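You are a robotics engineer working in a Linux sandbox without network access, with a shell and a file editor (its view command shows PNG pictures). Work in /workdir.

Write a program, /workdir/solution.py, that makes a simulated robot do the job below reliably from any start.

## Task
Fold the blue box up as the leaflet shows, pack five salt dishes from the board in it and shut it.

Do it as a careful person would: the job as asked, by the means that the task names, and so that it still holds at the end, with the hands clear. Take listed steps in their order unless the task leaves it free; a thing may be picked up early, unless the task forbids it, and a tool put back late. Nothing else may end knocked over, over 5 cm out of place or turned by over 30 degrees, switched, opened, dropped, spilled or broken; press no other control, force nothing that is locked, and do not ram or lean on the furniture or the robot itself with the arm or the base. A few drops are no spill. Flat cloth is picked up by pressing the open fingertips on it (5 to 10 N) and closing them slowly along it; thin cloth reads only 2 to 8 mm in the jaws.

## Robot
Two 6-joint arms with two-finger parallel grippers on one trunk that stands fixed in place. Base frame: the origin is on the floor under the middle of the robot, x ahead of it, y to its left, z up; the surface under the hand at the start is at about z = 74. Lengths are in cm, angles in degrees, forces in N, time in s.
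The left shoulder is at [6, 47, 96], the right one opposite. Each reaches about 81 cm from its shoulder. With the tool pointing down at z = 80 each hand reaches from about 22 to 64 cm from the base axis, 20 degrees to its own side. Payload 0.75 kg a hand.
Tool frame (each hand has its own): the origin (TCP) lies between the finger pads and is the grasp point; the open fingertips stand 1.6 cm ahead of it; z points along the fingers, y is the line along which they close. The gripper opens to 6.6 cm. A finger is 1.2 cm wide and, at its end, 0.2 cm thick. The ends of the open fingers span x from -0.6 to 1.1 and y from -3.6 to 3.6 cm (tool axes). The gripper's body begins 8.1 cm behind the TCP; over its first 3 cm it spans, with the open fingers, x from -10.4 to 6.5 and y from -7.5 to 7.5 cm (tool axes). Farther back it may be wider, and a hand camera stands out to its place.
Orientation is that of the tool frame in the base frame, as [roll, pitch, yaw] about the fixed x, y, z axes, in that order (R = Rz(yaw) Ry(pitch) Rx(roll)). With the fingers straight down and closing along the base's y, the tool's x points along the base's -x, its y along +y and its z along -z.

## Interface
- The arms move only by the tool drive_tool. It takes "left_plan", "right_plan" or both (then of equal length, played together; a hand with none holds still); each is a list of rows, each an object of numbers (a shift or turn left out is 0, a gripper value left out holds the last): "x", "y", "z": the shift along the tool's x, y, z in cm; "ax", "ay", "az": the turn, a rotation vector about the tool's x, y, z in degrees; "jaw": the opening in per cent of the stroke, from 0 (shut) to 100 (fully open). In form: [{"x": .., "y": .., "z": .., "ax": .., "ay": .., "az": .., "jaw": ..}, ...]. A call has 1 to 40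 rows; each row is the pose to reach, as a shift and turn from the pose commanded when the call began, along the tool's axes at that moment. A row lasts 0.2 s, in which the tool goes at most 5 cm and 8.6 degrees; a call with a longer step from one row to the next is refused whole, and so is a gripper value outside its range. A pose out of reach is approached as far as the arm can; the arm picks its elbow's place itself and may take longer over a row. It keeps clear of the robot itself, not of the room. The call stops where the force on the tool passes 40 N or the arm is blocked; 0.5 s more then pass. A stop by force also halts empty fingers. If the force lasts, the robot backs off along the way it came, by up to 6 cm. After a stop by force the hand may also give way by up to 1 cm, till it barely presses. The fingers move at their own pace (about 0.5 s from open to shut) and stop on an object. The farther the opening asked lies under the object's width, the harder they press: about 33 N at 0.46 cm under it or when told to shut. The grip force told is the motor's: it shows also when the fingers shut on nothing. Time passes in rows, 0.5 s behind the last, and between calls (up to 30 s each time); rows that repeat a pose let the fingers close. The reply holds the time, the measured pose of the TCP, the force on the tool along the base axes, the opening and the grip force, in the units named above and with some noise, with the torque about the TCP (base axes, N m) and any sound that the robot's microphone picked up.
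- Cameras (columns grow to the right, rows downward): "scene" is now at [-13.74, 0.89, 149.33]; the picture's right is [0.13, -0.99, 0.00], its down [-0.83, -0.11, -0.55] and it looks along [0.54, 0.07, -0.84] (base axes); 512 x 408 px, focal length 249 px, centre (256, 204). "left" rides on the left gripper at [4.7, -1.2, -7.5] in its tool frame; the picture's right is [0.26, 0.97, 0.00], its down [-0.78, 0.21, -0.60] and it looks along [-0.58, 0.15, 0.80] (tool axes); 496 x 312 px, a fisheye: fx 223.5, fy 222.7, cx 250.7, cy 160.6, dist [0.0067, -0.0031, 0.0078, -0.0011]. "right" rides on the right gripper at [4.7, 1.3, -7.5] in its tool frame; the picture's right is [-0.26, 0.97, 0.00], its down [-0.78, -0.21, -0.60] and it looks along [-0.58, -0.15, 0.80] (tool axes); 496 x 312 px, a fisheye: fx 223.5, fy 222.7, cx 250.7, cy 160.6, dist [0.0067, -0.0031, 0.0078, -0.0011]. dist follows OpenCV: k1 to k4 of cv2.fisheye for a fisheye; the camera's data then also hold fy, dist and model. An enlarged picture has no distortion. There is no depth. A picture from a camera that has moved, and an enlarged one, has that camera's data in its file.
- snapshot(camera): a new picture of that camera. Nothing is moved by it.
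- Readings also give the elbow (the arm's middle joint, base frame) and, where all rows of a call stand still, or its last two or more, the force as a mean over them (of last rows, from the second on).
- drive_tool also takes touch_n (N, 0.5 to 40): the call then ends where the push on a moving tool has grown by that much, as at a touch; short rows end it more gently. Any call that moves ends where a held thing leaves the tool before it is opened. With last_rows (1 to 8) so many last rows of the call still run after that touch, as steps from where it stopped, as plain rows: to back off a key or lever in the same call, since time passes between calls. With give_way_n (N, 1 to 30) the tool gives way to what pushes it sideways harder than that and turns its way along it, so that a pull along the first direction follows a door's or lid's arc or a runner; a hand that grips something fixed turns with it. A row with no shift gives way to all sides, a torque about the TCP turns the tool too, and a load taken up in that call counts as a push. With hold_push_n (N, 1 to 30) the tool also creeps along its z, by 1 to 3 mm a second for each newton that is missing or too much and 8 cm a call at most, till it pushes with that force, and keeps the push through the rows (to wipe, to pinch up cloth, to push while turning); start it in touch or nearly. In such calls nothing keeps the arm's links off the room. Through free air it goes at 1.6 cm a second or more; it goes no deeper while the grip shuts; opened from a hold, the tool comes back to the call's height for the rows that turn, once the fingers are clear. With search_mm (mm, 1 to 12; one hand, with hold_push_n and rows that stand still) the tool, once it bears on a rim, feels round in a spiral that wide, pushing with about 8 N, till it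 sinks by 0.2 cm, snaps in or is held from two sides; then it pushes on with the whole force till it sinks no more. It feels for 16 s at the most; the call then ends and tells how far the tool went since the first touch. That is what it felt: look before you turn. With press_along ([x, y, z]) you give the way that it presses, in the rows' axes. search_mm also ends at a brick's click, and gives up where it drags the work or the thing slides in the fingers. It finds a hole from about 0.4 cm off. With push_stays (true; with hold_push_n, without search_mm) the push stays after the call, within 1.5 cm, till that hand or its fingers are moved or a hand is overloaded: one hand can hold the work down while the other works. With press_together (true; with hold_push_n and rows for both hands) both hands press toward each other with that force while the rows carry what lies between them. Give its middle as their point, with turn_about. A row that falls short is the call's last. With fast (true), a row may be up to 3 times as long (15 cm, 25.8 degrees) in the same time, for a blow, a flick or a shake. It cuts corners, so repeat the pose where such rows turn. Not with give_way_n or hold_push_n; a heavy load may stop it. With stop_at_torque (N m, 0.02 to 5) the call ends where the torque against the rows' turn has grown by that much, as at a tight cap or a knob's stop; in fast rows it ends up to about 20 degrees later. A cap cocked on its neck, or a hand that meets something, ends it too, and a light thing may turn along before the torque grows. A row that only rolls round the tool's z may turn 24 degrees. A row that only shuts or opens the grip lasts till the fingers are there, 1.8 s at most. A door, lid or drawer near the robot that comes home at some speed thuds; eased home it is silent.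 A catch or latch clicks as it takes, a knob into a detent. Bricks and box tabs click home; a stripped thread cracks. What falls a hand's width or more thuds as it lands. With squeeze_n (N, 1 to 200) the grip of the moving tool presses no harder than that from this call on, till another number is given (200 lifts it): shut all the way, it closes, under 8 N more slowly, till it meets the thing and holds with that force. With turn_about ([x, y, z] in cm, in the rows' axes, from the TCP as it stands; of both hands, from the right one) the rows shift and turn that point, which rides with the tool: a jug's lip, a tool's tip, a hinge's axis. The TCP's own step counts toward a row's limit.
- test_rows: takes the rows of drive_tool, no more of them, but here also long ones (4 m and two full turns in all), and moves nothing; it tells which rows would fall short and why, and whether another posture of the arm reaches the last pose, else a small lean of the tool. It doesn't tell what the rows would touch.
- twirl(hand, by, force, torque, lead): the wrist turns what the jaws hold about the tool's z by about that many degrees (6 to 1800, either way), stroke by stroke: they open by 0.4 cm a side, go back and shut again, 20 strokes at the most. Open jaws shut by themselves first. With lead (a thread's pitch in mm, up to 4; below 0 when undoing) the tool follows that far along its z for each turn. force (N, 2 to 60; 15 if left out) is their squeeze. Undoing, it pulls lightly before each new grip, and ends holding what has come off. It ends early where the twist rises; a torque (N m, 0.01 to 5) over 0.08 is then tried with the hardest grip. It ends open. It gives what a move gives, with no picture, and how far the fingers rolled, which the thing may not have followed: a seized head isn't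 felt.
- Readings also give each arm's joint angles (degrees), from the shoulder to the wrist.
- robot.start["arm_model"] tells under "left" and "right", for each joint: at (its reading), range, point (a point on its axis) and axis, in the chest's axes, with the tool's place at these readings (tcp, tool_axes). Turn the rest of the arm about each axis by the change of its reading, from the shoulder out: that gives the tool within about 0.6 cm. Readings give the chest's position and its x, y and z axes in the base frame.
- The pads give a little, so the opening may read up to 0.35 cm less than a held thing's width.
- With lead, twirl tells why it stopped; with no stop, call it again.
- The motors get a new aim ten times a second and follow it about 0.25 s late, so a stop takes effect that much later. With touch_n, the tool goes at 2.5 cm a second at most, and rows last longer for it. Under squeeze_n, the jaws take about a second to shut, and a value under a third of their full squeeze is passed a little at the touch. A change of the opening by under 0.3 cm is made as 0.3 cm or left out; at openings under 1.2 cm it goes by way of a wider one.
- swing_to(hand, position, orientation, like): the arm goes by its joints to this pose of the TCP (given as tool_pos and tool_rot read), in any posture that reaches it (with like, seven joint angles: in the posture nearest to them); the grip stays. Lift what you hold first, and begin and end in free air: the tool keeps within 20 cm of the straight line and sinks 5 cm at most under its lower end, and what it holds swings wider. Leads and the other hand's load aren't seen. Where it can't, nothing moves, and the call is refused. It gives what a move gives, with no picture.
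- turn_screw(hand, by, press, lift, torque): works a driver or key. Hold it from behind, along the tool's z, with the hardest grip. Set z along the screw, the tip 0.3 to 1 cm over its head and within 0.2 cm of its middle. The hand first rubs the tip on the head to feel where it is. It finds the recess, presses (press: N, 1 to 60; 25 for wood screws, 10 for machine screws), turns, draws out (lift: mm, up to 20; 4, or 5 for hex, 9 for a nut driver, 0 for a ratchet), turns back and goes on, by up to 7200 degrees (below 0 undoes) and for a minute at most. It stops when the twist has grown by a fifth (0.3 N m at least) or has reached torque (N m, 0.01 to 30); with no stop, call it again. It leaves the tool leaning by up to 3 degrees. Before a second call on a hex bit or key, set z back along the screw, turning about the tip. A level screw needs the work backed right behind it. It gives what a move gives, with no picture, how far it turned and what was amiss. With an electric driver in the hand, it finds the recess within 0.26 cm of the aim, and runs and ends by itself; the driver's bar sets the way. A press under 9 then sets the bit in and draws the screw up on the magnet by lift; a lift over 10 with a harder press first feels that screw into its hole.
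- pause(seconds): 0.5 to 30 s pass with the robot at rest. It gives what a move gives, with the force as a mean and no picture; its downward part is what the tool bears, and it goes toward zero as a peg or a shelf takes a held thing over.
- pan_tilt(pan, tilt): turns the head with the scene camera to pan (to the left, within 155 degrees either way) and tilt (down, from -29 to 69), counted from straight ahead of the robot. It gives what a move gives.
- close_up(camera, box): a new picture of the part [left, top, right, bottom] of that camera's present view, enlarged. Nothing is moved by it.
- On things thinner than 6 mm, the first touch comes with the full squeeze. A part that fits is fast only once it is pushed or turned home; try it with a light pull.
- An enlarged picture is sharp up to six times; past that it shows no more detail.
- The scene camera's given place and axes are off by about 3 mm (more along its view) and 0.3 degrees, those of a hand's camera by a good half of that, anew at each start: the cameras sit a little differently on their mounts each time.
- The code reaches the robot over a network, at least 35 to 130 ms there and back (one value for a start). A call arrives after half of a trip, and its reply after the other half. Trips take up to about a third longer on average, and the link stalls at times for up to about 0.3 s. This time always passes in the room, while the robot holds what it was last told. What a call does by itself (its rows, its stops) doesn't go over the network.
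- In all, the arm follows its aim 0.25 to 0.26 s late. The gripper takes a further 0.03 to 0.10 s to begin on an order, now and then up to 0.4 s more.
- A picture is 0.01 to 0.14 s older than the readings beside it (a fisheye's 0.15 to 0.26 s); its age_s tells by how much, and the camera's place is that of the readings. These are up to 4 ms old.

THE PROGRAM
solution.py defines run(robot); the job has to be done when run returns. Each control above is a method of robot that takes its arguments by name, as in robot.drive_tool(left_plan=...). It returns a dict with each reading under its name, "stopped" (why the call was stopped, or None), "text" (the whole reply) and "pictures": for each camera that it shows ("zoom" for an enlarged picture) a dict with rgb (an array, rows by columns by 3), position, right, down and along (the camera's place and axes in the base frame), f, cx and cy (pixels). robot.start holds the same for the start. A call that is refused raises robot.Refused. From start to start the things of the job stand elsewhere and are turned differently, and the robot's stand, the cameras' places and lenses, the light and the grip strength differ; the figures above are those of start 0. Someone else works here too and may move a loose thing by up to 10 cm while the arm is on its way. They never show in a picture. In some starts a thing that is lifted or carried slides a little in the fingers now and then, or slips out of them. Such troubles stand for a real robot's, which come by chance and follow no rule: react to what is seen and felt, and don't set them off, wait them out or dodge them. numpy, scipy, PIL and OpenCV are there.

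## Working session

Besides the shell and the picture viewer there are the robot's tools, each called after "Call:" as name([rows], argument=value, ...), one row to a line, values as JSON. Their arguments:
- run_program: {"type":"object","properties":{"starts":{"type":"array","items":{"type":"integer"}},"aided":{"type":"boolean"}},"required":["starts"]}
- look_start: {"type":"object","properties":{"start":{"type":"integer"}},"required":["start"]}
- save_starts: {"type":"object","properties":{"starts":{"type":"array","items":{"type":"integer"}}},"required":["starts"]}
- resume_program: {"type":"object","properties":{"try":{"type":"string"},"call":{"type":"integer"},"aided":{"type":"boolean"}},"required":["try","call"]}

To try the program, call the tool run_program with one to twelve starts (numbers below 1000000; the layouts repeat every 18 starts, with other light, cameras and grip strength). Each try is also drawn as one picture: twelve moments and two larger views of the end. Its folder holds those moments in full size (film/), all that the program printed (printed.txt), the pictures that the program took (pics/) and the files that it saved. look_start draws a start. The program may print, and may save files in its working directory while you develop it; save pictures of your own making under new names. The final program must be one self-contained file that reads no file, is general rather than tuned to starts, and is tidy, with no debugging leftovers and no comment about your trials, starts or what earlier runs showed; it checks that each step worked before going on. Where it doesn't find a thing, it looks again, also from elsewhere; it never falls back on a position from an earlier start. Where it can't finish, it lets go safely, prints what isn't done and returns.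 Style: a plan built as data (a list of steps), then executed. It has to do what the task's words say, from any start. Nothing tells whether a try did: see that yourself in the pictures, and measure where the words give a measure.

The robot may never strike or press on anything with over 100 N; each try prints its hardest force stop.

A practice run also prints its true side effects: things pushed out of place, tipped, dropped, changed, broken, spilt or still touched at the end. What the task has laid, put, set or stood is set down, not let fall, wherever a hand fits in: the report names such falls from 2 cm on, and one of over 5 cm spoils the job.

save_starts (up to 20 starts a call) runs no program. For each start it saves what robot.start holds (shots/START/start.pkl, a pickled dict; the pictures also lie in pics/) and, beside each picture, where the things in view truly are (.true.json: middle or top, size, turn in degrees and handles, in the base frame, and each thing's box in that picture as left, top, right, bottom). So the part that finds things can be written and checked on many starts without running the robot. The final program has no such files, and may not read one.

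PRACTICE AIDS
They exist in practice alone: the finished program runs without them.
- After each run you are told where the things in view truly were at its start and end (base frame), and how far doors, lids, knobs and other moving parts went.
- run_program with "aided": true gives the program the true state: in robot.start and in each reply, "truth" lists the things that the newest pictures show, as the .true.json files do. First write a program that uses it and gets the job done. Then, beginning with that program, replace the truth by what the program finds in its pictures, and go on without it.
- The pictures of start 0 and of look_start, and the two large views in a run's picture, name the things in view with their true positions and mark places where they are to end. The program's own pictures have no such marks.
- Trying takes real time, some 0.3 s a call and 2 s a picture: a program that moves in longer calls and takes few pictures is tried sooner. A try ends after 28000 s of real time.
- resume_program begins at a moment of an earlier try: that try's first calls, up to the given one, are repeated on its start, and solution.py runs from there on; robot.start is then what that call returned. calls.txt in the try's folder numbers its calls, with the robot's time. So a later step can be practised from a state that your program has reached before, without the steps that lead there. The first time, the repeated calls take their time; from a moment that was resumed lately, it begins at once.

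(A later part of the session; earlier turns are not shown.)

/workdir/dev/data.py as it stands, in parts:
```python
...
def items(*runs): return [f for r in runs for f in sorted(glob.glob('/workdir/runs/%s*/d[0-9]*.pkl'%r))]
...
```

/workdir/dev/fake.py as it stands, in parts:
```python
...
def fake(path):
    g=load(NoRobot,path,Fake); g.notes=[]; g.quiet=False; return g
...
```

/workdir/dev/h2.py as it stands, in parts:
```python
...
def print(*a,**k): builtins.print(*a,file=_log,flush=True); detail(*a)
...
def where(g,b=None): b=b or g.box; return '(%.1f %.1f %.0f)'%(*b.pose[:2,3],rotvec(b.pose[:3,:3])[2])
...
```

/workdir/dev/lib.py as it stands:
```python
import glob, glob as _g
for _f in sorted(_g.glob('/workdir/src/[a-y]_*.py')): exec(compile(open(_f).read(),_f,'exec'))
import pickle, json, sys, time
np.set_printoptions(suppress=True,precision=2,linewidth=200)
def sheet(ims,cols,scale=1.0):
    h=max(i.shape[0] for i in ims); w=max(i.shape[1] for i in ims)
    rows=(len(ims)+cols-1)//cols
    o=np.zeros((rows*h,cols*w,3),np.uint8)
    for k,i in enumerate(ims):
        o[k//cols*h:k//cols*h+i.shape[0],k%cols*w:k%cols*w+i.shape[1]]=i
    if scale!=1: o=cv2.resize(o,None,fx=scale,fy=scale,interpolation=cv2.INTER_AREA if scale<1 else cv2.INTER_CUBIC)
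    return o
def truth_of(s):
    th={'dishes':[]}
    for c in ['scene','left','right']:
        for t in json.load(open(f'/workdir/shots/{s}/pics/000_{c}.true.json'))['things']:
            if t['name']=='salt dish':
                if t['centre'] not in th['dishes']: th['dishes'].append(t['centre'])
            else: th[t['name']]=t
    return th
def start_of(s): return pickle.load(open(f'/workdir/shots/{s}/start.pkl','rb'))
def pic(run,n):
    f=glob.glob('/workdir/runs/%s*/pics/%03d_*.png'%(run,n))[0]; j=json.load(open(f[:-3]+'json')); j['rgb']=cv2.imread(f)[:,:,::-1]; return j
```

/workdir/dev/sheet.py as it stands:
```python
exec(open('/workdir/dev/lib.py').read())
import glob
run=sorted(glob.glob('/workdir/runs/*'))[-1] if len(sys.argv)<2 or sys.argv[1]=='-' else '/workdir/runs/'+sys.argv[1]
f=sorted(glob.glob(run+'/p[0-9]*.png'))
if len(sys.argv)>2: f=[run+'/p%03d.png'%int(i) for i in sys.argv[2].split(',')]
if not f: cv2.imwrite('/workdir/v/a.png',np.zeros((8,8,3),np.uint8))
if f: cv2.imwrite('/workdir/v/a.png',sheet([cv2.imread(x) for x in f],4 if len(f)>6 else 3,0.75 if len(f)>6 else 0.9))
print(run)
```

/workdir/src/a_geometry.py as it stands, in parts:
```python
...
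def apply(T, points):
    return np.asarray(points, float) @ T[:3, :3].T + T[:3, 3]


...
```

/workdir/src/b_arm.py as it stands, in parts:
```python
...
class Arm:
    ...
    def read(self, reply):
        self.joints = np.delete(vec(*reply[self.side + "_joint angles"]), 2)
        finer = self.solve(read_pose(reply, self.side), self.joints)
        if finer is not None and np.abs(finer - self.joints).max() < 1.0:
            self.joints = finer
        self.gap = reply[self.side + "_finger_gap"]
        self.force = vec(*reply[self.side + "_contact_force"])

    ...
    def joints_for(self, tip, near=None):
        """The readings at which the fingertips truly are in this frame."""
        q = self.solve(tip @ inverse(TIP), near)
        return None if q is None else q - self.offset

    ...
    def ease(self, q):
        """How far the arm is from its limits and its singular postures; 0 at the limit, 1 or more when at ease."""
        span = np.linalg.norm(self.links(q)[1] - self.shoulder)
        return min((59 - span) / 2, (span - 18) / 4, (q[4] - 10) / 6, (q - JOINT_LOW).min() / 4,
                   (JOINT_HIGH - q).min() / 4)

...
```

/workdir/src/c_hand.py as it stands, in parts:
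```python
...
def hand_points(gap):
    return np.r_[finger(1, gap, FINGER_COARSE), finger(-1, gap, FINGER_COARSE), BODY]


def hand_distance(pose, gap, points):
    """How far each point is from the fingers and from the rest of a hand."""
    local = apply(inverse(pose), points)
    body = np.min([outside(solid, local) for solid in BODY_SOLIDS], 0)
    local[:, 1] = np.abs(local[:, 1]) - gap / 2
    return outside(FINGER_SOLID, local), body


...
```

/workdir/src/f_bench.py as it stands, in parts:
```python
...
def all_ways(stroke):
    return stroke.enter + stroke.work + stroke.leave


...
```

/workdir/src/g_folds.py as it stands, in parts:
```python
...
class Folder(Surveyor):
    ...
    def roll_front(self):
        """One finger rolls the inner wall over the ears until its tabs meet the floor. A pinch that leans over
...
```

```bash
cd /workdir; wc -l src/*; cat src/e_rig*; grep -n "def roll_front" -A95 src/g_folds*
```

```text
   101 src/a_geometry.py
   144 src/b_arm.py
   117 src/c_box.py
    62 src/c_hand.py
   300 src/d_vision.py
   138 src/d_with_track.py
   160 src/e_rig.py
    90 src/e_watch.py
   212 src/f_bench.py
   161 src/f_survey.py
   469 src/g_folds.py
   118 src/h_pack.py
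     6 src/head.txt
   135 src/i_plan.py
  2213 total
# ---------------------------------------------------------------- moving

FREE, LOADED, PRESSING = np.ones(6), vec(0, 1, 1, 0, 0, 0), np.zeros(6)     # the joints that correct their aims
ROW_KEYS = ("x", "y", "z", "ax", "ay", "az")
OTHER = {"left": "right", "right": "left"}

# A place on a hand's way: the fingertips' frame, the opening, the push, and the box's shape at that moment.
Way = namedtuple("Way", "pose gap force box", defaults=(np.zeros(3), None))


class Blocked(Trouble):
    """A move was stopped on its way."""


def plan_rows(arm, aims, gaps):
    """The rows for these aims, long steps split, and for each row the aim that it leads to."""
    rows, index, last = [], [], arm.command
    for k, (q, gap) in enumerate(zip(aims, gaps)):
        pose = arm.tool(q)
        distance, angle = apart(last, pose)
        count = int(max(distance / 4.7, angle / 8.2)) + 1
        for part in range(1, count + 1):
            step = inverse(arm.command) @ blend(last, pose, part / count)
            rows.append(dict(zip(ROW_KEYS, map(float, np.r_[step[:3, 3], rotvec(step[:3, :3])])),
                             jaw=float(np.clip(100 * gap / STROKE, 0, 100))))
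            index.append(k)
        last = pose
    return rows, index


class Rig:
    """Both arms, moved one at a time along tracks of (readings, opening, push)."""

    def __init__(self, robot):
        self.robot = robot
        self.arms = {side: Arm(side, robot.start) for side in SIDES}
        self.heard, self.slipped = "", False

    def take(self, reply):
        for arm in self.arms.values():
            arm.read(reply)
        self.heard += "".join(re.findall(r"heard:(.*)", reply["text"]))

    def wait(self, seconds):
        self.take(self.robot.pause(seconds=seconds))

    def drive(self, side, track, mode):
        """One call. Returns the number of the track's points that were reached."""
        arm = self.arms[side]
        path, gaps, forces = zip(*track)
        aims, before = arm.aims(path, forces), arm.joints
        rows, index = plan_rows(arm, aims, gaps)
        reply = self.robot.drive_tool(**{side + "_plan": rows})
        self.take(reply)
        short = re.search(r"out of reach.*?row (\d+)", reply["text"])
        if not reply["stopped"] and not short:
            arm.command, arm.opening, arm.push = arm.tool(aims[-1]), gaps[-1], forces[-1]
            arm.strain = aims[-1] - arm.joints - arm.lead(arm.goal)
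            arm.learn(before, mode)
            return len(track)
        self.slipped = "left the tool" in (reply["stopped"] or "")
        row = short or re.search(r"row (\d+)", reply["stopped"])
        last = index[min(int(row.group(1)), len(index)) - 1] if row else len(track) - 1
        arm.goal, arm.opening, arm.push = arm.joints, gaps[last], np.zeros(3)
        arm.command = arm.tool(arm.joints + arm.lead(arm.joints))
        if reply["stopped"]:
            for each in self.arms.values():
                each.resign()
        if short:
            raise Blocked(f"the {side} hand cannot reach its way")
        return int(np.argmin([apart(arm.tip(q), arm.tip())[0] for q in path[:last + 1]]))

    def play(self, side, track, mode, stops=2):
        """Follow a track; after a stop by force the other hand takes up its work again and the rest goes slower."""
        while track:
            done = self.drive(side, track[:34], mode)
            stopped, track = done < len(track[:34]), track[done:]
            if stopped:
                other = self.arms[OTHER[side]]
                self.drive(OTHER[side], [(other.goal, other.opening, share * other.push) for share in (0.3, 0.7, 1)],
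                           PRESSING)
                stops -= 0.3 if self.slipped else 1
                if stops < 0:
                    raise Blocked(f"the {side} hand meets too much force")
            if stopped and not self.slipped:
                starts = [self.arms[side].goal] + [point[0] for point in track]
                track = [(q, *point[1:]) for start, point in zip(starts, track)
                         for q in ((start + point[0]) / 2, point[0])]

    def track(self, side, ways, speed):
        arm = self.arms[side]
        last, q, track = Way(arm.tip(arm.goal), arm.opening, arm.push), arm.goal, []
        for way in ways:
            distance, angle = apart(last.pose, way.pose)
            seconds = max(distance / speed, angle / 25, abs(way.gap - last.gap) / 8,
                          np.linalg.norm(way.force - last.force) / 20)
            for t in np.linspace(0, 1, max(1, int(np.ceil(seconds / 0.2))) + 1)[1:]:
                q = arm.joints_for(blend(last.pose, way.pose, t))
                if q is None:
                    raise Blocked(f"the {side} hand cannot reach its way")
                track.append((q, last.gap + t * (way.gap - last.gap), last.force + t * (way.force - last.force)))
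            last = way
        return track

    def go(self, side, ways, speed=10.0, mode=FREE, settle=0, dwell=0):
        """Move straight from way to way; returns by how much the fingertips miss the last one."""
        arm, track = self.arms[side], self.track(side, ways, speed)
        self.play(side, track + track[-1:] * dwell, mode)
        for _ in range(settle):
            if apart(arm.tip(), ways[-1].pose)[0] > 0.1:
                self.play(side, track[-1:], mode)
        return arm.tip()[:3, 3] - ways[-1].pose[:3, 3]


# ---------------------------------------------------------------- keeping clear

PLATE_EDGE, PLATE_TOP = 17.5, 83.3      # the plate that the arms stand on
AMPLE = 1.5                             # clearance that counts as enough
ARM_GUARD = 1.8                         # the further room that the robot keeps around the other forearm


def arm_cloud(arm, ways):
    """What an arm takes up along its ways: points of the hand and of the forearm's axis."""
    return (np.concatenate([apply(way.pose, hand_points(way.gap)) for way in ways]),
            np.concatenate([arm.limbs(arm.joints_for(way.pose)) for way in ways]))


def clearance(arm, ways, table, things, other=None, touched=(), needed=-np.inf):
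    """The least room that an arm has along its ways, in cm, its ease counted in; ends early once below `needed`.
    `things` are points to keep off, `other` is the other arm's cloud; the fingers may meet the `touched` panels."""
    least = AMPLE
    postures = [arm.joints_for(way.pose) for way in ways]
    if any(q is None for q in postures):
        return -np.inf
    least = min(least, AMPLE * min(arm.ease(q) for q in postures))
    for way, q in zip(ways, postures):
        if least < needed:
            break
        limbs, points = arm.limbs(q), apply(way.pose, hand_points(way.gap))
        middle = apply(way.pose, (0, 0, -10))
        true_and_read = np.r_[points, apply(arm.tool(q) @ TIP, hand_points(way.gap))]
        rooms = [np.maximum(true_and_read[:, 0] - PLATE_EDGE, true_and_read[:, 2] - PLATE_TOP).min() - 0.7,
                 points[-len(BODY):, 2].min() - table]
        cloud = things if other is None else np.r_[things, other[0]]
        near = cloud[np.linalg.norm(cloud - middle, axis=1) < 16]
        if len(near):
            rooms.append(np.min(hand_distance(way.pose, way.gap, near)))
        if other is not None:
            rooms.append(np.min(hand_distance(way.pose, way.gap, other[1])) - LINK_RADIUS - ARM_GUARD)
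            rooms.append(cdist(limbs, other[0][::3]).min() - LINK_RADIUS - ARM_GUARD)
            rooms.append(cdist(limbs, other[1]).min() - 2 * LINK_RADIUS - ARM_GUARD)
        rooms.append(cdist(limbs, things[::3]).min() - LINK_RADIUS)
        if way.box is not None:
            card, meant = way.box.points(touched)
            fingers, body = hand_distance(way.pose, way.gap, card)
            rooms += [body.min(), fingers[~meant].min() + (0.0 if not touched else 0.2 if "floor" == touched[0] else 1.0)]
        least = min(least, *rooms)
    return least


216:    def roll_front(self):
217-        """One finger rolls the inner wall over the ears until its tabs meet the floor. A pinch that leans over
218-        more and more levers them along to their slots, and rocking the pinch strokes them down until they click."""
219-        def roll(turn, y, lean):
220-            front, top, inner = [self.box.angles[name] for name in FLAP]
221-            curled = front + top + inner > 120
222-            top, inner = (0.58 * (top + inner), 0.42 * (top + inner)) if curled else (top, inner)
223-            shapes = [(front, top, inner, 0, 2.9), (90, top + 6, inner + 4, -18, 3.2),
224-                      (91, max(45, top + 8), max(8, inner + 6), -18 - 6 * curled, 2.7), (90, 85, max(15, inner + 12), -3, 2.8),
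225-                      (89, 97, max(35, inner + 12), 12, 3.2), (89, 97, 54, 20, 3.7)]
226-
227-            def way(t):
228-                *angles, bank, along = [np.interp(t, range(len(shapes)), values) for values in zip(*shapes)]
229-                box = self.box.folded(dict(zip(FLAP, angles)))
230-                R = box.hand(np.interp(t, (2.5, 4), (102, 90)), lean, bank)
231-                pose = self.finger_way(box, "inner", (-TOP_END - along, y), R, -1, 0.0).pose
232-                if t < 3 and not curled:
233-                    gap = np.interp(t, (0.5, 2.25), (0, way(3).gap))
234-                    return Way(pose @ frame(p=(0, gap / 2, 0)), gap, box=box)
235-                return self.straddling(pose, np.interp(t, (3.5, 5), (-0.6 if curled else 0.7, 0.4)), box)
236-
237-            def raising(t, off=0.0):
238-                box = self.box.folded(dict(zip(FLAP, (front + t * (88 - front), top, inner))))
239-                return self.finger_way(box, "front", (-HALF_X - 3.2, y), box.hand(102, lean, -8 - 18 * t), 1, STROKE, off)
240-
241-            def rolled(x, z, bank, spare=0.0):
242-                box = self.box.folded(dict(zip(FLAP, (90, 80, 100))))
243-                return self.straddling(frame(box.hand(90, lean, bank), box.at(x, y, z)), spare, box)
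244-
245-            if curled:
246-                first, lead = raising(0, 0.8), [raising(t, -0.6 * t) for t in np.linspace(0, 1, 5)]
247-                lead += [way(t) for t in np.linspace(2, 2.75, 4)]
248-            else:
249-                edge, crease = apply(inverse(self.box.pose) @ self.box.frames()["inner"], [(-INNER_END, y, 0), (-TOP_END, y, 0)])
250-                before = self.box.at(min(edge[0], crease[0]) - 1.5, y, edge[2] - 1.4)
251-                first = Way(frame(self.box.hand(90, lean, 10), before), 0.0, box=self.box)
252-                lead = [way(t) for t in np.linspace(0.25, 2.75, 11)]
253-            opened = rolled(-4.6, 1.8, 3, 0.8)
254-            return flipped(Stroke([self.above(first, 11), first],
255-                                  lead + [way(t) for t in np.linspace(3, 5, 9)] + [rolled(*place) for place in LEVERING + ROCKING],
256-                                  [rolled(-5.2, 1.5, 32, 0.3), opened, self.above(opened, 10)], FLAP + ("right front ear",)), turn)
257-
258-        variant = self.choose("right", roll, product((180, 0), (-7.0,), (-12, -5, -20, 5)), enough=0.8)
259-        self.hold_for("right", roll(*variant), self.floor_spots("left", (6.3, 4.5), 3.0), ("back", "lid"), 20.0)
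260-        stroke = self.begin("right", roll, variant)
261-        *rolling, low = stroke.work[:-len(LEVERING + ROCKING)]
262-        pinches = stroke.work[-len(LEVERING + ROCKING):]
263-        self.heard, self.box = "", self.box.folded(dict(zip(FLAP, (52, 48, 20))))
264-        self.go("right", rolling, speed=4, mode=LOADED, settle=1)
265-        self.go("right", [low._replace(force=-4 * Z_AXIS)], speed=2, mode=PRESSING)
266-        self.check("right")
267-        for way in pinches[:len(LEVERING)]:
268-            self.go("right", [Way(way.pose, 0.0, -3 * Z_AXIS)], speed=3, mode=PRESSING, dwell=3)
269-            self.check("right")
270-        at_slots = self.arms["right"].gap < pinches[len(LEVERING) - 1].gap + 0.4
271-        for way in pinches[len(LEVERING):] * 3:
272-            if at_slots and "click" not in self.heard:
273-                self.go("right", [Way(way.pose, 0.0)], speed=1.5, mode=PRESSING, dwell=3)
274-                self.check("right")
275-        self.go("right", stroke.leave, speed=6, mode=PRESSING)
276-        if "click" not in self.heard:
277-            raise Blocked("the tabs do not click into their slots")
278-
279-    def crease_back(self):
280-        """Start the back wall's crease: take the box by its front wall and tip it over that crease."""
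281-        def tipping(angle, y, lean):
282-            def way(tip, gap=0.0):
283-                box = self.box.tipped("back", tip)
284-                return Way(box.pose @ frame(hand(90, lean, np.interp(tip, (0, 12), (0, 6))), (-HALF_X + 0.3, y, 1.2)),
285-                           gap, box=box)
286-
287-            around = way(0, 3.0)
288-            return Stroke([self.above(around, 8), self.above(around, 5), around],
289-                          [way(t) for t in np.linspace(0, angle, 11)], [around, self.above(around, 8)],
290-                          FLAP + ("right front ear", "floor"))
291-
292-        self.park("left")
293-        variant = self.choose("right", tipping, product((48, 42, 36), (-4, -8), (5, 15, -5)))
294-        stroke = self.begin("right", tipping, variant, speed=6)
295-        self.pinch("right", stroke.work[0])
296-        self.go("right", stroke.work[1:], speed=6, mode=LOADED)
297-        self.wait(6)
298-        self.check("right")
299-        self.go("right", stroke.work[-2::-1], speed=8, mode=LOADED)
300-        self.go("right", stroke.leave, mode=PRESSING)
301-
302-    def gripping(self, box, name, spot, slant=0.0, gap=0.0, down=0.0):
303-        """The fingers on both faces of a panel of the lid, pointing toward the back wall."""
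304-        panel = box.frames()[name]
305-        return Way(frame(panel[:3, :3] @ rot_y(90) @ hand(90, 0, slant), apply(panel, (*spot, CARD / 2))),
306-                   gap, -down * Z_AXIS, box)
307-
308-    def raise_back(self):
309-        """Pinch the lid's end and swing it up until the back wall meets the ears, then on over the box,
310-        so that afterwards the lid stands upright by itself."""
311-        back, lid, depth = self.box.angles["back"], self.box.angles["lid"], 5.3
```

```bash
cd /workdir; python3 dev/sheet.py 123_start94 5,6,7,8,10,12; ls runs/123_start94/ runs/123_start94/pics | head -80
```

```text
/workdir/runs/123_start94
runs/123_start94/:
calls.txt
d0352.pkl
d0358.pkl
d0412.pkl
d0415.pkl
detail.txt
film
film.png
log.txt
p001.png
p002.png
p003.png
p004.png
p005.png
p006.png
p007.png
p008.png
p009.png
p010.png
p011.png
p012.png
p013.png
p014.png
p015.png
p016.png
p017.png
p018.png
p019.png
p020.png
p021.png
p022.png
pics
printed.txt
s12.pkl
solution.py

runs/123_start94/pics:
399_right.json
399_right.png
402_zoom.json
402_zoom.png
408_zoom.json
408_zoom.png
412_zoom.json
412_zoom.png
414_zoom.json
414_zoom.png
416_zoom.json
416_zoom.png
418_zoom.json
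418_zoom.png
420_zoom.json
420_zoom.png
422_zoom.json
422_zoom.png
424_zoom.json
424_zoom.png
426_zoom.json
426_zoom.png
428_zoom.json
428_zoom.png
430_zoom.json
430_zoom.png
432_zoom.json
432_zoom.png
435_zoom.json
435_zoom.png
437_zoom.json
437_zoom.png
439_zoom.json
439_zoom.png
441_zoom.json
441_zoom.png
443_zoom.json
443_zoom.png
445_zoom.json
445_zoom.png
447_zoom.json
447_zoom.png
```

View /workdir/v/a.png

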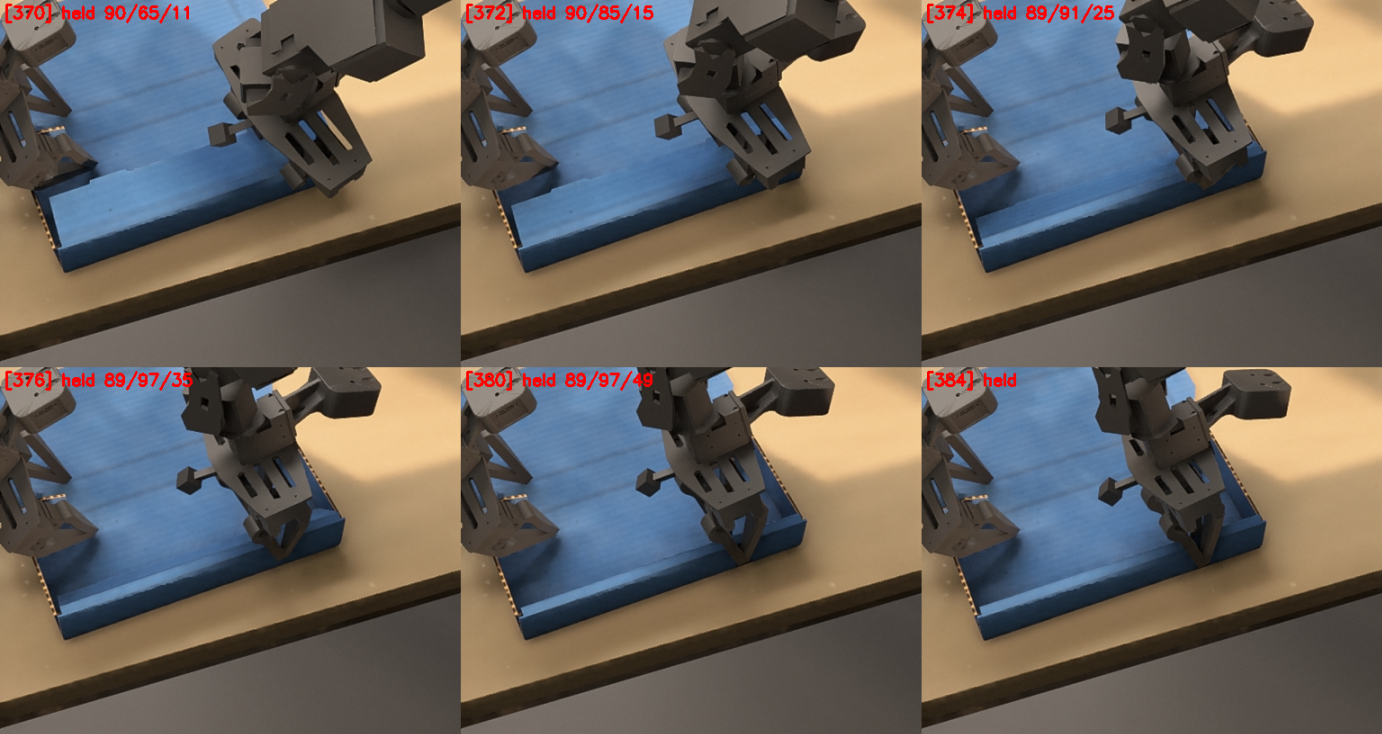

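```bash
cd /workdir; cat src/f_bench*; cat src/c_hand*; grep -n "LINK_RADIUS" src/*; cat dev/t_gap.py; cat dev/fake.py
```

```text
# ---------------------------------------------------------------- the work bench

# A piece of work for one hand: the ways in, through the work and out again, and the panels that it may touch.
Stroke = namedtuple("Stroke", "enter work leave touched")
ROOMY = 1.0         # a posture with this clearance is taken without a further search


def all_ways(stroke):
    return stroke.enter + stroke.work + stroke.leave


def flipped(stroke, turn):
    """The same stroke with the hand turned about its fingers."""
    def flip(ways):
        return [way._replace(pose=way.pose @ frame(rot_z(turn))) for way in ways]

    return Stroke(flip(stroke.enter), flip(stroke.work), flip(stroke.leave), stroke.touched)


class Moved(Trouble):
    """A thing is no longer where the step was planned for."""


class Cramped(Trouble):
    """A hand has no room for its work where the box is now."""


class Bench(Watcher):
    """Hands that find their way among the things on the table."""

    def __init__(self, robot):
        super().__init__(robot)
        self.holding = dict.fromkeys(SIDES)     # the way at which a hand presses on the card
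        self.caution = 0.0                      # further room that is wanted after a move was blocked

    def here(self, side):
        arm = self.arms[side]
        return Way(arm.tip(arm.goal), arm.opening)

    def room(self, side, ways, other=None, touched=(), needed=-np.inf):
        return clearance(self.arms[side], ways, self.table, self.things, other, touched, needed)

    def choose(self, side, make, variants, other=None, enough=ROOMY, least=-0.3):
        """The first variant whose stroke has room enough, else the one with the most."""
        best = (least, None)
        for variant in variants:
            stroke = make(*variant)
            room = self.room(side, all_ways(stroke), other, stroke.touched, best[0])
            if room > best[0]:
                best = room, variant
            if room >= min(enough + self.caution, AMPLE):
                break
        if best[1] is None:
            raise Cramped(f"the {side} hand has no room for its work")
        self.note(side, make.__name__, best)
        return best[1]

    def above(self, way, height=7.0):
        """The same way with the lower fingertip lifted to a height over the table."""
        lowest = way.pose[2, 3] - abs(way.pose[2, 1]) * way.gap / 2
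        return Way(shifted(way.pose, max(1.0, self.table + height - lowest) * Z_AXIS), way.gap, box=way.box)

    def route(self, side, goal):
        """The roomiest of some routes through the air, with its clearance."""
        arm, start = self.arms[side], self.here(side)
        q0, q1 = arm.goal, arm.joints_for(goal.pose)
        other = arm_cloud(self.arms[OTHER[side]], [self.here(OTHER[side])])
        count = int(max(apart(start.pose, goal.pose)[0] / 2.5, np.abs(q1 - q0).max() / 8)) + 3
        best = (-np.inf, None)
        for lift, straight in product((0, 4, 9, 15), (1, 0)):
            ways = []
            for t in np.linspace(0, 1, count + 1)[1:]:
                pose = arm.tip(q0 + t * (q1 - q0))
                line = start.pose[:3, 3] + t * (goal.pose[:3, 3] - start.pose[:3, 3])
                rise = lift * min(1, 4 * t, 4 - 4 * t) * Z_AXIS
                ways.append(Way(shifted(pose, straight * (line - pose[:3, 3]) + rise), goal.gap, box=self.box))
            room = self.room(side, ways[:-1], other, needed=best[0])
            if room > best[0]:
                best = room, ways
            if room >= ROOMY:
                break
        return best

    def travel(self, side, goal):
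        self.let_go(side)
        room, ways = self.route(side, goal)
        if room < 0.3 and not self.holding[OTHER[side]]:
            self.park(OTHER[side])
            room, ways = self.route(side, goal)
        if room < -0.3:
            raise Cramped(f"the {side} hand finds no way through")
        self.go(side, ways, speed=14)

    def box_stays(self):
        """Look again; tells whether the box is still where the plan took it to be."""
        planned = self.box.pose
        self.look()
        distance, angle = apart(planned, self.box.pose)
        return distance < 1.2 and angle < 5

    def approach(self, side, goal):
        self.travel(side, goal)
        if not self.box_stays():
            raise Moved("the box keeps moving")

    def park(self, side):
        """Take a hand out of the way, and out of the scene camera's view of the box."""
        s = SIGN[side]
        goal = Way(frame(hand(-30 * s), (36, 48 * s, self.table + 17)), self.arms[side].opening)
        if apart(self.here(side).pose, goal.pose)[0] > 1:
            self.let_go(side)
            self.go(side, self.route(side, goal)[1], speed=14)

    def park_both(self):
        for side in reversed(SIDES):
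            self.park(side)

    # -------------------------------------------- holding the card down

    def pressing(self, x, y, heading, lean, bank, gap, boxes, touched, z=CARD):
        """Fingertips on the card that lies on the table, while the box takes the given shapes."""
        pose = frame(self.box.hand(heading, lean, bank), self.box.at(x, y, z))
        pose = shifted(pose, (pose[2, 3] - apply(pose, hand_points(gap))[:, 2].min()) * Z_AXIS)
        down = Way(pose, gap, box=self.box)
        return Stroke([self.above(down), self.above(down, z + 1.0)], [down._replace(box=box) for box in boxes], [], touched)

    def press(self, side, stroke, force):
        other = arm_cloud(self.arms[OTHER[side]], [self.here(OTHER[side])])
        if self.room(side, [way._replace(box=None) for way in stroke.enter], other) < ROOMY:
            self.park(OTHER[side])
        self.approach(side, stroke.enter[0])
        self.go(side, stroke.enter[1:], settle=1)
        down = stroke.work[0]
        self.go(side, [down, Way(down.pose, down.gap, -force * Z_AXIS)], speed=2, mode=PRESSING)
        self.holding[side] = stroke

    def let_go(self, side):
        stroke, self.holding[side] = self.holding[side], None
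        if stroke:
            self.go(side, stroke.enter[::-1], speed=12, mode=PRESSING)

    def bearing(self, side, point):
        """The way from an arm's shoulder to a point, in degrees from the box's x."""
        way = (point - self.arms[side].shoulder) @ self.box.pose[:3, :3]
        return np.degrees(np.arctan2(way[1], way[0]))

    def hold_for(self, worker, stroke, spots, panels=(), force=15.0):
        """Let the other hand hold the card down at the first of the spots that leaves room for the stroke."""
        side, touched = OTHER[worker], ("floor", *panels)
        other = arm_cloud(self.arms[worker], all_ways(stroke)[::2] + stroke.work[-1:])
        boxes = [way.box for way in stroke.work[::-4]]
        now = self.holding[side]
        if now and now.touched == touched and min(
                np.linalg.norm(now.work[0].pose[:3, 3] - self.box.at(*spot, CARD)) for spot in spots) < 1.5:
            if self.room(side, [now.work[0]._replace(box=box) for box in boxes], other, touched) >= 0.7 * ROOMY:
                return

        def holder(gap, spot, turn, lean):
            return self.pressing(*spot, self.bearing(side, self.box.at(*spot, 0)) + turn, lean, 0, gap, boxes, touched)

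        variant = self.choose(side, holder, product((STROKE, 3.5), spots, (0, 25, -25, 50, -50), (12, 24, 30, 36, 42, 0)), other)
        self.let_go(worker)
        self.press(side, holder(*variant), force)

    # -------------------------------------------- folding with one finger

    def finger_way(self, box, name, spot, R, which, gap=STROKE, off=0.0):
        """One finger at a panel's outer face, or `off` from it, and above the table."""
        pose = shifted(touching(box, name, spot, R, which, gap), -off * box.frames()[name][:3, 2])
        lowest = apply(pose, finger(which, gap)[:14])[:, 2].min()
        return Way(shifted(pose, max(0.0, self.table + 0.2 - lowest) * Z_AXIS), gap, box=box)

    def begin(self, side, make, variant, speed=10.0):
        """Bring a hand to the start of its work, by a last look from close above it."""
        self.approach(side, make(*variant).enter[0])
        stroke = make(*variant)
        self.go(side, stroke.enter, speed=speed, settle=1)
        return stroke

    def pinch(self, side, way):
        self.go(side, [way], mode=PRESSING, dwell=2)
        if self.arms[side].gap < 0.08:
            raise Blocked("the fingers shut on nothing")

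    def perform(self, side, make, variant, wait, speed=4.0):
        stroke = self.begin(side, make, variant)
        if stroke.work[0].gap == 0:
            self.pinch(side, stroke.work[0])
        self.go(side, stroke.work, speed=speed, mode=LOADED)
        self.wait(wait)
        self.check(side)
        self.go(side, stroke.leave, speed=8, mode=LOADED)

    def retreat(self, side):
        """Let go of whatever a hand has, and draw it back along its fingers and up."""
        if self.holding[side]:
            return self.let_go(side)
        arm = self.arms[side]
        now = Way(arm.tip(), min(STROKE, arm.gap + 1.2))
        arm.goal = arm.joints
        back = Way(now.pose @ frame(p=(0, 0, -4)), now.gap)
        ways = [way for way in (now, back, self.above(back, 12)) if self.room(side, [way]) > -0.5]
        self.go(side, ways or [now], speed=6, mode=PRESSING)

    def back_off(self):
        """Both hands retreat; if one finds the other in its way, it tries again after it."""
        waiting = list(reversed(SIDES))
        for side in waiting * 2:
            with suppress(Trouble, self.robot.Refused):
                if side in waiting:
                    self.retreat(side)
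                    waiting.remove(side)
# ---------------------------------------------------------------- the hand's shape, in the fingertips' frame

def finger_section(depth, count):
    """Points across the finger on the +y side, its inner face at y = 0."""
    return [(x, y, -depth) for x in np.linspace(-0.5 - 0.37 * depth, 0.5 + 0.21 * depth, count)
            for y in (0.096 * depth, 0.15 + 0.42 * depth)]


def block(x0, x1, y0, y1, z0, z1, spacing=1.4):
    """Points on the faces of a block."""
    low, high = vec(x0, y0, z0), vec(x1, y1, z1)
    axes = [np.linspace(a, b, int(np.ceil((b - a) / spacing)) + 1) for a, b in zip(low, high)]
    points = np.stack(np.meshgrid(*axes), -1).reshape(-1, 3)
    return points[((points == low) | (points == high)).any(1)]


def planes(points):
    return np.unique(ConvexHull(points).equations.round(6), axis=0)


def outside(solid, points):
    """How far the points are at least from a convex solid; negative inside it."""
    return (points @ solid[:, :3].T + solid[:, 3]).max(1)


FINGER = np.concatenate([finger_section(depth, 7) for depth in np.arange(0, 7, 0.12)])
FINGER_COARSE = np.concatenate([finger_section(depth, 3) for depth in np.linspace(0, 8.8, 9)])
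BODY_PARTS = [block(-4, 2.6, -7.5, 7.5, -11.4, -8.8), block(2.6, 6.2, -2.8, 2.8, -11, -8.6),
              block(-11.6, -2.5, -2.2, 2.2, -15.3, -11), block(-2.8, 2.8, -3.2, 3.2, -22, -11.4, 2.0)]
BODY = np.concatenate(BODY_PARTS)
FINGER_SOLID, BODY_SOLIDS = planes(FINGER_COARSE), [planes(part) for part in BODY_PARTS]
LINK_RADIUS = 3.2


def finger(which, gap, points=FINGER):
    return (points + vec(0, gap / 2, 0)) * vec(1, which, 1)


def hand_points(gap):
    return np.r_[finger(1, gap, FINGER_COARSE), finger(-1, gap, FINGER_COARSE), BODY]


def hand_distance(pose, gap, points):
    """How far each point is from the fingers and from the rest of a hand."""
    local = apply(inverse(pose), points)
    body = np.min([outside(solid, local) for solid in BODY_SOLIDS], 0)
    local[:, 1] = np.abs(local[:, 1]) - gap / 2
    return outside(FINGER_SOLID, local), body


def touching(box, name, spot, R, which, gap, face=-1):
    """The frame of the fingertips at which one finger, its tip over a spot of a panel, just touches the panel's
    outer (-1) or inner (1) face. R is the hand's orientation in the room."""
    panel = box.frames()[name]
    local = inverse(panel) @ frame(R)
    local[:3, 3] = vec(*spot, 0) - local[:3, 1] * which * gap / 2
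    points = apply(local, finger(which, gap))
    nearest = (face * points[on_panel(name, points), 2]).min()
    local[2, 3] += (1 + face) * CARD / 2 - face * nearest
    return panel @ local


src/c_hand.py:32:LINK_RADIUS = 3.2
src/e_rig.py:149:            rooms.append(np.min(hand_distance(way.pose, way.gap, other[1])) - LINK_RADIUS - ARM_GUARD)
src/e_rig.py:150:            rooms.append(cdist(limbs, other[0][::3]).min() - LINK_RADIUS - ARM_GUARD)
src/e_rig.py:151:            rooms.append(cdist(limbs, other[1]).min() - 2 * LINK_RADIUS - ARM_GUARD)
src/e_rig.py:152:        rooms.append(cdist(limbs, things[::3]).min() - LINK_RADIUS)
exec(open('/workdir/dev/fake.py').read())
def gaps(g,side,ways,oway):
    a,o=g.arms[side],g.arms[OTHER[side]]
    out=[]
    qo=o.joints_for(oway.pose); Po=o.tool(qo)@TIP
    for w in ways:
        q=a.joints_for(w.pose); P=a.tool(q)@TIP
        pts=apply(P,hand_points(w.gap)); opts=apply(Po,hand_points(oway.gap))
        d=cdist(pts,opts); i,j=np.unravel_index(d.argmin(),d.shape)
        hl=cdist(pts,o.limbs(qo)); k,l=np.unravel_index(hl.argmin(),hl.shape)
        out.append('%.1f %s %s | hand-limb %.1f %s %d| limb-hand %.1f ll %.1f'%(d.min(),hand_points(w.gap)[i].round(0),hand_points(oway.gap)[j].round(0),hl.min(),hand_points(w.gap)[k].round(0),l,cdist(a.limbs(q),opts).min(),cdist(a.limbs(q),o.limbs(qo)).min()))
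    return out
for r in sys.argv[1:]:
    g=fake(r+'/s08'); g.quiet=True
    def perform(side,make,variant,*a,**k):
        s=make(*variant); h=g.holding['left'].work[0]
        print(r,where(g),variant,[n[2] for n in g.notes if n[1]=='holder'])
        o=gaps(g,side,s.work,h)
        if len(sys.argv)<4:
            for w,x in list(zip(s.work,o))[::2]: print('   ',round(w.box.angles['left front ear']),x)
        else: print('   ',min(o,key=lambda x:float(x.split()[0])))
    g.perform=perform
    g.fold_ear('left','front')
"""runs steps against a perfect robot with no physics, to try the planning"""
import sys,os; sys.path.insert(0,'/workdir/dev'); os.chdir('/tmp')
import h2
from h2 import *
h2._log=sys.stdout
from builtins import print
class Fake(Dev):
    calls=rows=looks=0; quiet=True
    def drive(s,side,track,mode):
        a=s.arms[side]; path,gaps,forces=zip(*track); aims=a.aims(path,forces); rows,_=plan_rows(a,aims,gaps); assert len(rows)<=40,len(rows)
        a.command,a.opening,a.push,a.joints,a.gap=a.tool(aims[-1]),gaps[-1],forces[-1],path[-1],(4.0 if gaps[-1]==3.2 else max(0.2,gaps[-1])); s.calls+=1; s.rows+=len(rows); s.heard+='click'; return len(track)
    def wait(s,t): pass
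    def peek(s,*a,**k): pass
    def save(s,*a): pass
    def look(s,expect=None):
        s.looks+=1
        if expect:
            s.box=s.box.folded(expect); n=[n for n in s.notes if n[1]=='ear']
            if n: s.box=s.box.folded({list(expect)[0]:settled(n[-1][2][1][0])-2})
    def note(s,*w):
        s.notes.append(w)
        if not s.quiet: Dev.note(s,*w)
    def count_dishes(s): s.take_stock()
    def carry_out(s,step): Job.carry_out(s,step)
    verbose=True
    def hand_view(s,side): pass
    def zoom(s,*a): pass
    def push_board(s,side,purpose):
        B=s.board; sh=getattr(s,purpose)()
        def fb(v,t,a):
            d=sh*[n for n in s.notes if n[1]=='pushing'][-1][2][1][0]; s.loose=[x+d for x in s.loose]; s.notes.append(('MOVE','board',round(np.linalg.norm(d)))); return shifted(B,d)
        calls=[]
        def near():
            if calls: s.board=fb(0,0,0)
            calls.append(1); s.take_stock()
        s.count_dishes=near
        try: Job.push_board(s,side,purpose)
        finally: del s.count_dishes
    def dishes_in(s,v): return s.loose
    def transfer(s,side,dish,target,*how):
        super().transfer(side,dish,target,*how); s.loose=[d for d in s.loose if d is not dish]; t=target(); s.notes.append(('MOVE',side,how[0]))
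        if t[1]>-5: s.loose.append(t)
        else: s.packed.append(apply(inverse(s.box.pose),t))
class NoRobot: start=None; Refused=None
def fake(path):
    g=load(NoRobot,path,Fake); g.notes=[]; g.quiet=False; return g
LAY=pickle.load(open('/workdir/dev/layouts.pkl','rb'))
def layout(s):
    class R: start=start_of(s)
    g=Fake(R); g.notes=[]; t=truth_of(s); b=t['blue box']
    g.box=Box(frame(rot_z(b['yaw']+90),(*b['centre'][:2],74.0))); g.board,g.leaflet=LAY[s]; g.board=g.board_home=shifted(g.board,(0.5,0,0))
    g.clutter=pickle.load(open('/workdir/dev/clutter.pkl','rb'))[s]; g.loose=[vec(*d[:2],75.2) for d in t['dishes']]; g.take_stock(); g.park_both(); return g
exec(open('/workdir/dev/why.py').read())
def state(k):
    A={}
    for st in PLAN[:k]: A.update(st.expect)
    return A
def at(s,k,x,y,yaw):
    g=layout(s); g.box=Box(frame(rot_z(yaw),(x,y,74))).folded(state(k)); return g
def grab(g,fn,*a):
    out=[]
    def choose(side,make,vs,*k,**kw): out.append(make); raise Spy
    g.choose=choose
    try: fn(*a)
    except Spy: pass
    del g.choose; return out[0]
```

```bash
cd /workdir; cat dev/why.py; cat > dev/t_hold.py <<'EOF'
exec(open('/workdir/dev/fake.py').read())
def terms(g,side,stroke,other):
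    arm=g.arms[side]; T={}
    def put(k,v): T[k]=min(T.get(k,99),v)
    for way in all_ways(stroke):
        q=arm.joints_for(way.pose)
        if q is None: return None
        limbs,points=arm.limbs(q),apply(way.pose,hand_points(way.gap))
        put('ease',AMPLE*arm.ease(q))
        put('hh',np.min(hand_distance(way.pose,way.gap,other[0])))
        put('h-limb',np.min(hand_distance(way.pose,way.gap,other[1])))
        put('limb-h',cdist(limbs,other[0][::3]).min())
        put('ll',cdist(limbs,other[1]).min())
        card,meant=way.box.points(stroke.touched); f,b=hand_distance(way.pose,way.gap,card)
        put('body',b.min()); put('fing',f[~meant].min())
    return {k:round(float(v),1) for k,v in T.items()}
for r in sys.argv[1:]:
    g=fake(r+'/s12'); g.quiet=True
    keep={}
    ch=g.choose
    def choose(side,make,vs,other=None,**kw):
        if make.__name__=='holder': keep['m']=make; keep['o']=other; raise Spy
        return ch(side,make,vs,other,**kw)
    g.choose=choose; g.holding['left']=None
    try: g.roll_front()
    except Spy: pass
    print(r,where(g))
    for spot in ((6.3,6.0),(6.3,7.5),(6.3,9.0),(4.5,6.0)):
        for turn in (-25,):
            for lean in (30,36,42):
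                print('  ',spot,turn,lean,terms(g,'left',keep['m'](6.6,spot,turn,lean),keep['o']))
EOF
export OMP_NUM_THREADS=1 OPENBLAS_NUM_THREADS=1; python3 dev/t_hold.py 122_start94 122_start106 122_start75 118_start55; grep -n "def floor_spots" -A12 src/g_folds*; grep -n "def limbs" -A12 src/b_arm*
```

```text
def why(g,side,ways,other=None,touched=()):
    arm=g.arms[side]
    for k,way in enumerate(ways):
        q=arm.joints_for(way.pose)
        if q is None: print(k,'no IK'); continue
        limbs, points = arm.limbs(q), apply(way.pose, hand_points(way.gap))
        d=dict(ease=1.5*arm.ease(q),plate=np.maximum(points[:, 0] - PLATE_EDGE, points[:, 2] - PLATE_TOP).min() - 0.7,table=points[-len(BODY):, 2].min() - g.table)
        d['things']=np.min(hand_distance(way.pose, way.gap, g.things))
        if other is not None:
            d['other']=np.min(hand_distance(way.pose, way.gap, other[0])); d['olimb']=np.min(hand_distance(way.pose, way.gap, other[1])) - LINK_RADIUS
        if way.box is not None:
            card, meant = way.box.points(touched); fingers, body = hand_distance(way.pose, way.gap, card)
            d['body']=body.min(); d['fing']=fingers[~meant].min()+(1.0 if touched else 0)
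        bad={k:round(float(v),1) for k,v in d.items() if v<1}
        if bad: print(k,q.round(),bad)
class Spy(Exception): pass
def spy(g,fn,*a,variants=None,nth=0):
    """show why the nth choose of a step fails"""
    real=g.choose; n=[0]
    def choose(side,make,vs,other=None,enough=1.0,least=-0.3):
        if n[0]<nth: n[0]+=1; return real(side,make,vs,other,enough,least)
        vs=list(vs)
        for v in (variants or vs[:1]):
            s=make(*v); print('variant',v); why(g,side,all_ways(s),other,s.touched)
        raise Spy
    g.choose=choose
    try: fn(*a)
    except Spy: pass
    del g.choose
122_start94 (35.8 -17.0 4)
   (6.3, 6.0) -25 30 {'ease': 0.4, 'hh': 1.1, 'h-limb': 3.3, 'limb-h': 17.0, 'll': 19.4, 'body': 1.6, 'fing': 1.6}
   (6.3, 6.0) -25 36 {'ease': 1.6, 'hh': 2.4, 'h-limb': 3.8, 'limb-h': 18.8, 'll': 21.3, 'body': 1.4, 'fing': 1.4}
   (6.3, 6.0) -25 42 {'ease': 2.6, 'hh': 3.3, 'h-limb': 5.1, 'limb-h': 20.6, 'll': 23.1, 'body': 1.1, 'fing': 1.1}
   (6.3, 7.5) -25 30 {'ease': 1.3, 'hh': 2.0, 'h-limb': 4.0, 'limb-h': 18.4, 'll': 20.9, 'body': 1.7, 'fing': 1.6}
   (6.3, 7.5) -25 36 {'ease': 2.6, 'hh': 3.0, 'h-limb': 4.9, 'limb-h': 20.3, 'll': 22.8, 'body': 1.7, 'fing': 1.0}
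   (6.3, 7.5) -25 42 {'ease': 3.6, 'hh': 4.2, 'h-limb': 6.0, 'limb-h': 22.1, 'll': 24.6, 'body': 1.7, 'fing': 0.3}
   (6.3, 9.0) -25 30 {'ease': 2.3, 'hh': 3.0, 'h-limb': 4.9, 'limb-h': 19.9, 'll': 22.3, 'body': 1.7, 'fing': 0.6}
   (6.3, 9.0) -25 36 {'ease': 3.5, 'hh': 4.1, 'h-limb': 6.0, 'limb-h': 21.8, 'll': 24.2, 'body': 1.7, 'fing': 0.0}
   (6.3, 9.0) -25 42 {'ease': 4.3, 'hh': 4.9, 'h-limb': 7.0, 'limb-h': 23.5, 'll': 26.0, 'body': 1.7, 'fing': -0.5}
   (4.5, 6.0) -25 30 {'ease': 1.0, 'hh': 0.9, 'h-limb': 3.1, 'limb-h': 16.8, 'll': 19.2, 'body': -0.0, 'fing': 0.3}
   (4.5, 6.0) -25 36 {'ease': 2.2, 'hh': 2.1, 'h-limb': 3.9, 'limb-h': 18.7, 'll': 21.1, 'body': -0.0, 'fing': 0.2}
   (4.5, 6.0) -25 42 {'ease': 3.2, 'hh': 3.2, 'h-limb': 5.1, 'limb-h': 20.5, 'll': 22.9, 'body': -0.0, 'fing': 0.0}
122_start106 (33.8 -10.6 4)
   (6.3, 6.0) -25 30 {'ease': 5.0, 'hh': 1.2, 'h-limb': 3.3, 'limb-h': 16.9, 'll': 19.5, 'body': 1.4, 'fing': 1.4}
   (6.3, 6.0) -25 36 {'ease': 3.7, 'hh': 2.3, 'h-limb': 4.1, 'limb-h': 18.8, 'll': 21.4, 'body': 1.4, 'fing': 1.2}
   (6.3, 6.0) -25 42 {'ease': 2.9, 'hh': 3.3, 'h-limb': 4.9, 'limb-h': 20.6, 'll': 23.2, 'body': 1.0, 'fing': 0.9}
   (6.3, 7.5) -25 30 {'ease': 4.7, 'hh': 1.9, 'h-limb': 4.1, 'limb-h': 18.4, 'll': 21.0, 'body': 1.5, 'fing': 1.5}
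   (6.3, 7.5) -25 36 {'ease': 3.3, 'hh': 3.0, 'h-limb': 4.9, 'limb-h': 20.2, 'll': 22.9, 'body': 1.5, 'fing': 1.0}
   (6.3, 7.5) -25 42 {'ease': 2.7, 'hh': 4.1, 'h-limb': 5.9, 'limb-h': 22.1, 'll': 24.6, 'body': 1.5, 'fing': 0.3}
   (6.3, 9.0) -25 30 {'ease': 4.3, 'hh': 3.0, 'h-limb': 5.1, 'limb-h': 19.8, 'll': 22.4, 'body': 1.6, 'fing': 0.6}
   (6.3, 9.0) -25 36 {'ease': 3.0, 'hh': 4.0, 'h-limb': 5.9, 'limb-h': 21.7, 'll': 24.3, 'body': 1.6, 'fing': 0.1}
   (6.3, 9.0) -25 42 {'ease': 2.6, 'hh': 4.8, 'h-limb': 6.8, 'limb-h': 23.5, 'll': 26.0, 'body': 1.6, 'fing': -0.5}
   (4.5, 6.0) -25 30 {'ease': 4.9, 'hh': 0.9, 'h-limb': 3.0, 'limb-h': 16.8, 'll': 19.4, 'body': -0.1, 'fing': 0.2}
   (4.5, 6.0) -25 36 {'ease': 3.4, 'hh': 2.0, 'h-limb': 4.2, 'limb-h': 18.7, 'll': 21.3, 'body': -0.2, 'fing': 0.1}
   (4.5, 6.0) -25 42 {'ease': 2.8, 'hh': 3.1, 'h-limb': 5.1, 'limb-h': 20.4, 'll': 23.0, 'body': -0.2, 'fing': -0.2}
122_start75 (35.8 -16.7 5)
   (6.3, 6.0) -25 30 {'ease': 0.6, 'hh': 1.1, 'h-limb': 3.3, 'limb-h': 16.7, 'll': 18.9, 'body': 1.7, 'fing': 1.7}
   (6.3, 6.0) -25 36 {'ease': 1.9, 'hh': 2.4, 'h-limb': 3.7, 'limb-h': 18.6, 'll': 20.7, 'body': 1.4, 'fing': 1.5}
   (6.3, 6.0) -25 42 {'ease': 2.9, 'hh': 3.2, 'h-limb': 4.8, 'limb-h': 20.4, 'll': 22.5, 'body': 1.0, 'fing': 1.3}
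   (6.3, 7.5) -25 30 {'ease': 1.6, 'hh': 2.1, 'h-limb': 4.0, 'limb-h': 18.2, 'll': 20.3, 'body': 1.8, 'fing': 1.8}
   (6.3, 7.5) -25 36 {'ease': 2.8, 'hh': 3.1, 'h-limb': 4.7, 'limb-h': 20.1, 'll': 22.2, 'body': 1.8, 'fing': 1.1}
   (6.3, 7.5) -25 42 {'ease': 3.9, 'hh': 4.1, 'h-limb': 5.8, 'limb-h': 21.8, 'll': 24.0, 'body': 1.8, 'fing': 0.4}
   (6.3, 9.0) -25 30 {'ease': 2.6, 'hh': 3.1, 'h-limb': 4.7, 'limb-h': 19.7, 'll': 21.8, 'body': 1.8, 'fing': 0.7}
   (6.3, 9.0) -25 36 {'ease': 3.8, 'hh': 4.2, 'h-limb': 5.9, 'limb-h': 21.5, 'll': 23.7, 'body': 1.8, 'fing': 0.2}
   (6.3, 9.0) -25 42 {'ease': 4.8, 'hh': 5.1, 'h-limb': 6.9, 'limb-h': 23.3, 'll': 25.5, 'body': 1.8, 'fing': -0.4}
   (4.5, 6.0) -25 30 {'ease': 1.2, 'hh': 1.0, 'h-limb': 2.8, 'limb-h': 16.6, 'll': 18.6, 'body': 0.2, 'fing': 0.4}
   (4.5, 6.0) -25 36 {'ease': 2.4, 'hh': 2.1, 'h-limb': 3.8, 'limb-h': 18.5, 'll': 20.6, 'body': 0.2, 'fing': 0.3}
   (4.5, 6.0) -25 42 {'ease': 3.5, 'hh': 3.3, 'h-limb': 4.9, 'limb-h': 20.3, 'll': 22.4, 'body': 0.2, 'fing': 0.1}
118_start55 (36.4 -14.7 7)
   (6.3, 6.0) -25 30 {'ease': 2.1, 'hh': 1.1, 'h-limb': 3.9, 'limb-h': 17.2, 'll': 20.8, 'body': 1.8, 'fing': 1.8}
   (6.3, 6.0) -25 36 {'ease': 3.3, 'hh': 2.4, 'h-limb': 5.0, 'limb-h': 19.1, 'll': 22.7, 'body': 1.7, 'fing': 1.5}
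   (6.3, 6.0) -25 42 {'ease': 4.3, 'hh': 3.3, 'h-limb': 6.1, 'limb-h': 21.0, 'll': 24.5, 'body': 1.4, 'fing': 0.9}
   (6.3, 7.5) -25 30 {'ease': 3.1, 'hh': 2.1, 'h-limb': 5.0, 'limb-h': 18.7, 'll': 22.3, 'body': 1.9, 'fing': 1.3}
   (6.3, 7.5) -25 36 {'ease': 4.3, 'hh': 3.1, 'h-limb': 6.1, 'limb-h': 20.6, 'll': 24.2, 'body': 1.9, 'fing': 0.7}
   (6.3, 7.5) -25 42 {'ease': 3.9, 'hh': 4.2, 'h-limb': 7.1, 'limb-h': 22.4, 'll': 26.0, 'body': 1.9, 'fing': 0.1}
   (6.3, 9.0) -25 30 {'ease': 4.1, 'hh': 3.1, 'h-limb': 6.2, 'limb-h': 20.2, 'll': 23.7, 'body': 1.9, 'fing': 0.3}
   (6.3, 9.0) -25 36 {'ease': 4.6, 'hh': 4.2, 'h-limb': 7.2, 'limb-h': 22.1, 'll': 25.7, 'body': 1.9, 'fing': -0.2}
   (6.3, 9.0) -25 42 {'ease': 3.6, 'hh': 5.1, 'h-limb': 8.1, 'limb-h': 23.9, 'll': 27.4, 'body': 1.9, 'fing': -0.6}
   (4.5, 6.0) -25 30 {'ease': 2.7, 'hh': 1.0, 'h-limb': 3.9, 'limb-h': 17.1, 'll': 20.6, 'body': 0.3, 'fing': 0.5}
   (4.5, 6.0) -25 36 {'ease': 3.9, 'hh': 2.1, 'h-limb': 5.1, 'limb-h': 19.0, 'll': 22.6, 'body': 0.3, 'fing': 0.3}
   (4.5, 6.0) -25 42 {'ease': 4.1, 'hh': 3.3, 'h-limb': 6.2, 'limb-h': 20.9, 'll': 24.3, 'body': 0.3, 'fing': 0.1}
15:    def floor_spots(self, side, xs, nearest):
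16-        """Places on the floor for a holding hand, from `nearest` back toward its own side."""
17-        s = SIGN[side]
18-        return [(x, y) for y in np.arange(nearest, 9.1 * s, 1.5 * s) for x in xs]
19-
20-    def drag(self, poses):
21-        """Slide the flat blank to a new place under two fingertips, which cannot turn it."""
22-        def slide(heading, lean):
23-            press = self.pressing(3.0, 0, heading, lean, 0, STROKE, [self.box], ("floor",))
24-            hold = inverse(self.box.pose) @ press.work[0].pose
25-            ways = [Way(pose @ hold, STROKE, box=Box(pose, self.box.angles)) for pose in poses]
26-            return press._replace(work=ways, leave=[self.above(ways[-1])])
27-
90:    def limbs(self, q):
91-        """Points along the forearm."""
92-        elbow, wrist, _ = self.links(q)
93-        return np.linspace(wrist, elbow, 9)
94-
95-    def ease(self, q):
96-        """How far the arm is from its limits and its singular postures; 0 at the limit, 1 or more when at ease."""
97-        span = np.linalg.norm(self.links(q)[1] - self.shoulder)
98-        return min((59 - span) / 2, (span - 18) / 4, (q[4] - 10) / 6, (q - JOINT_LOW).min() / 4,
99-                   (JOINT_HIGH - q).min() / 4)
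100-
101-    def resign(self):
102-        """Take the present posture as the one that was asked for."""
```

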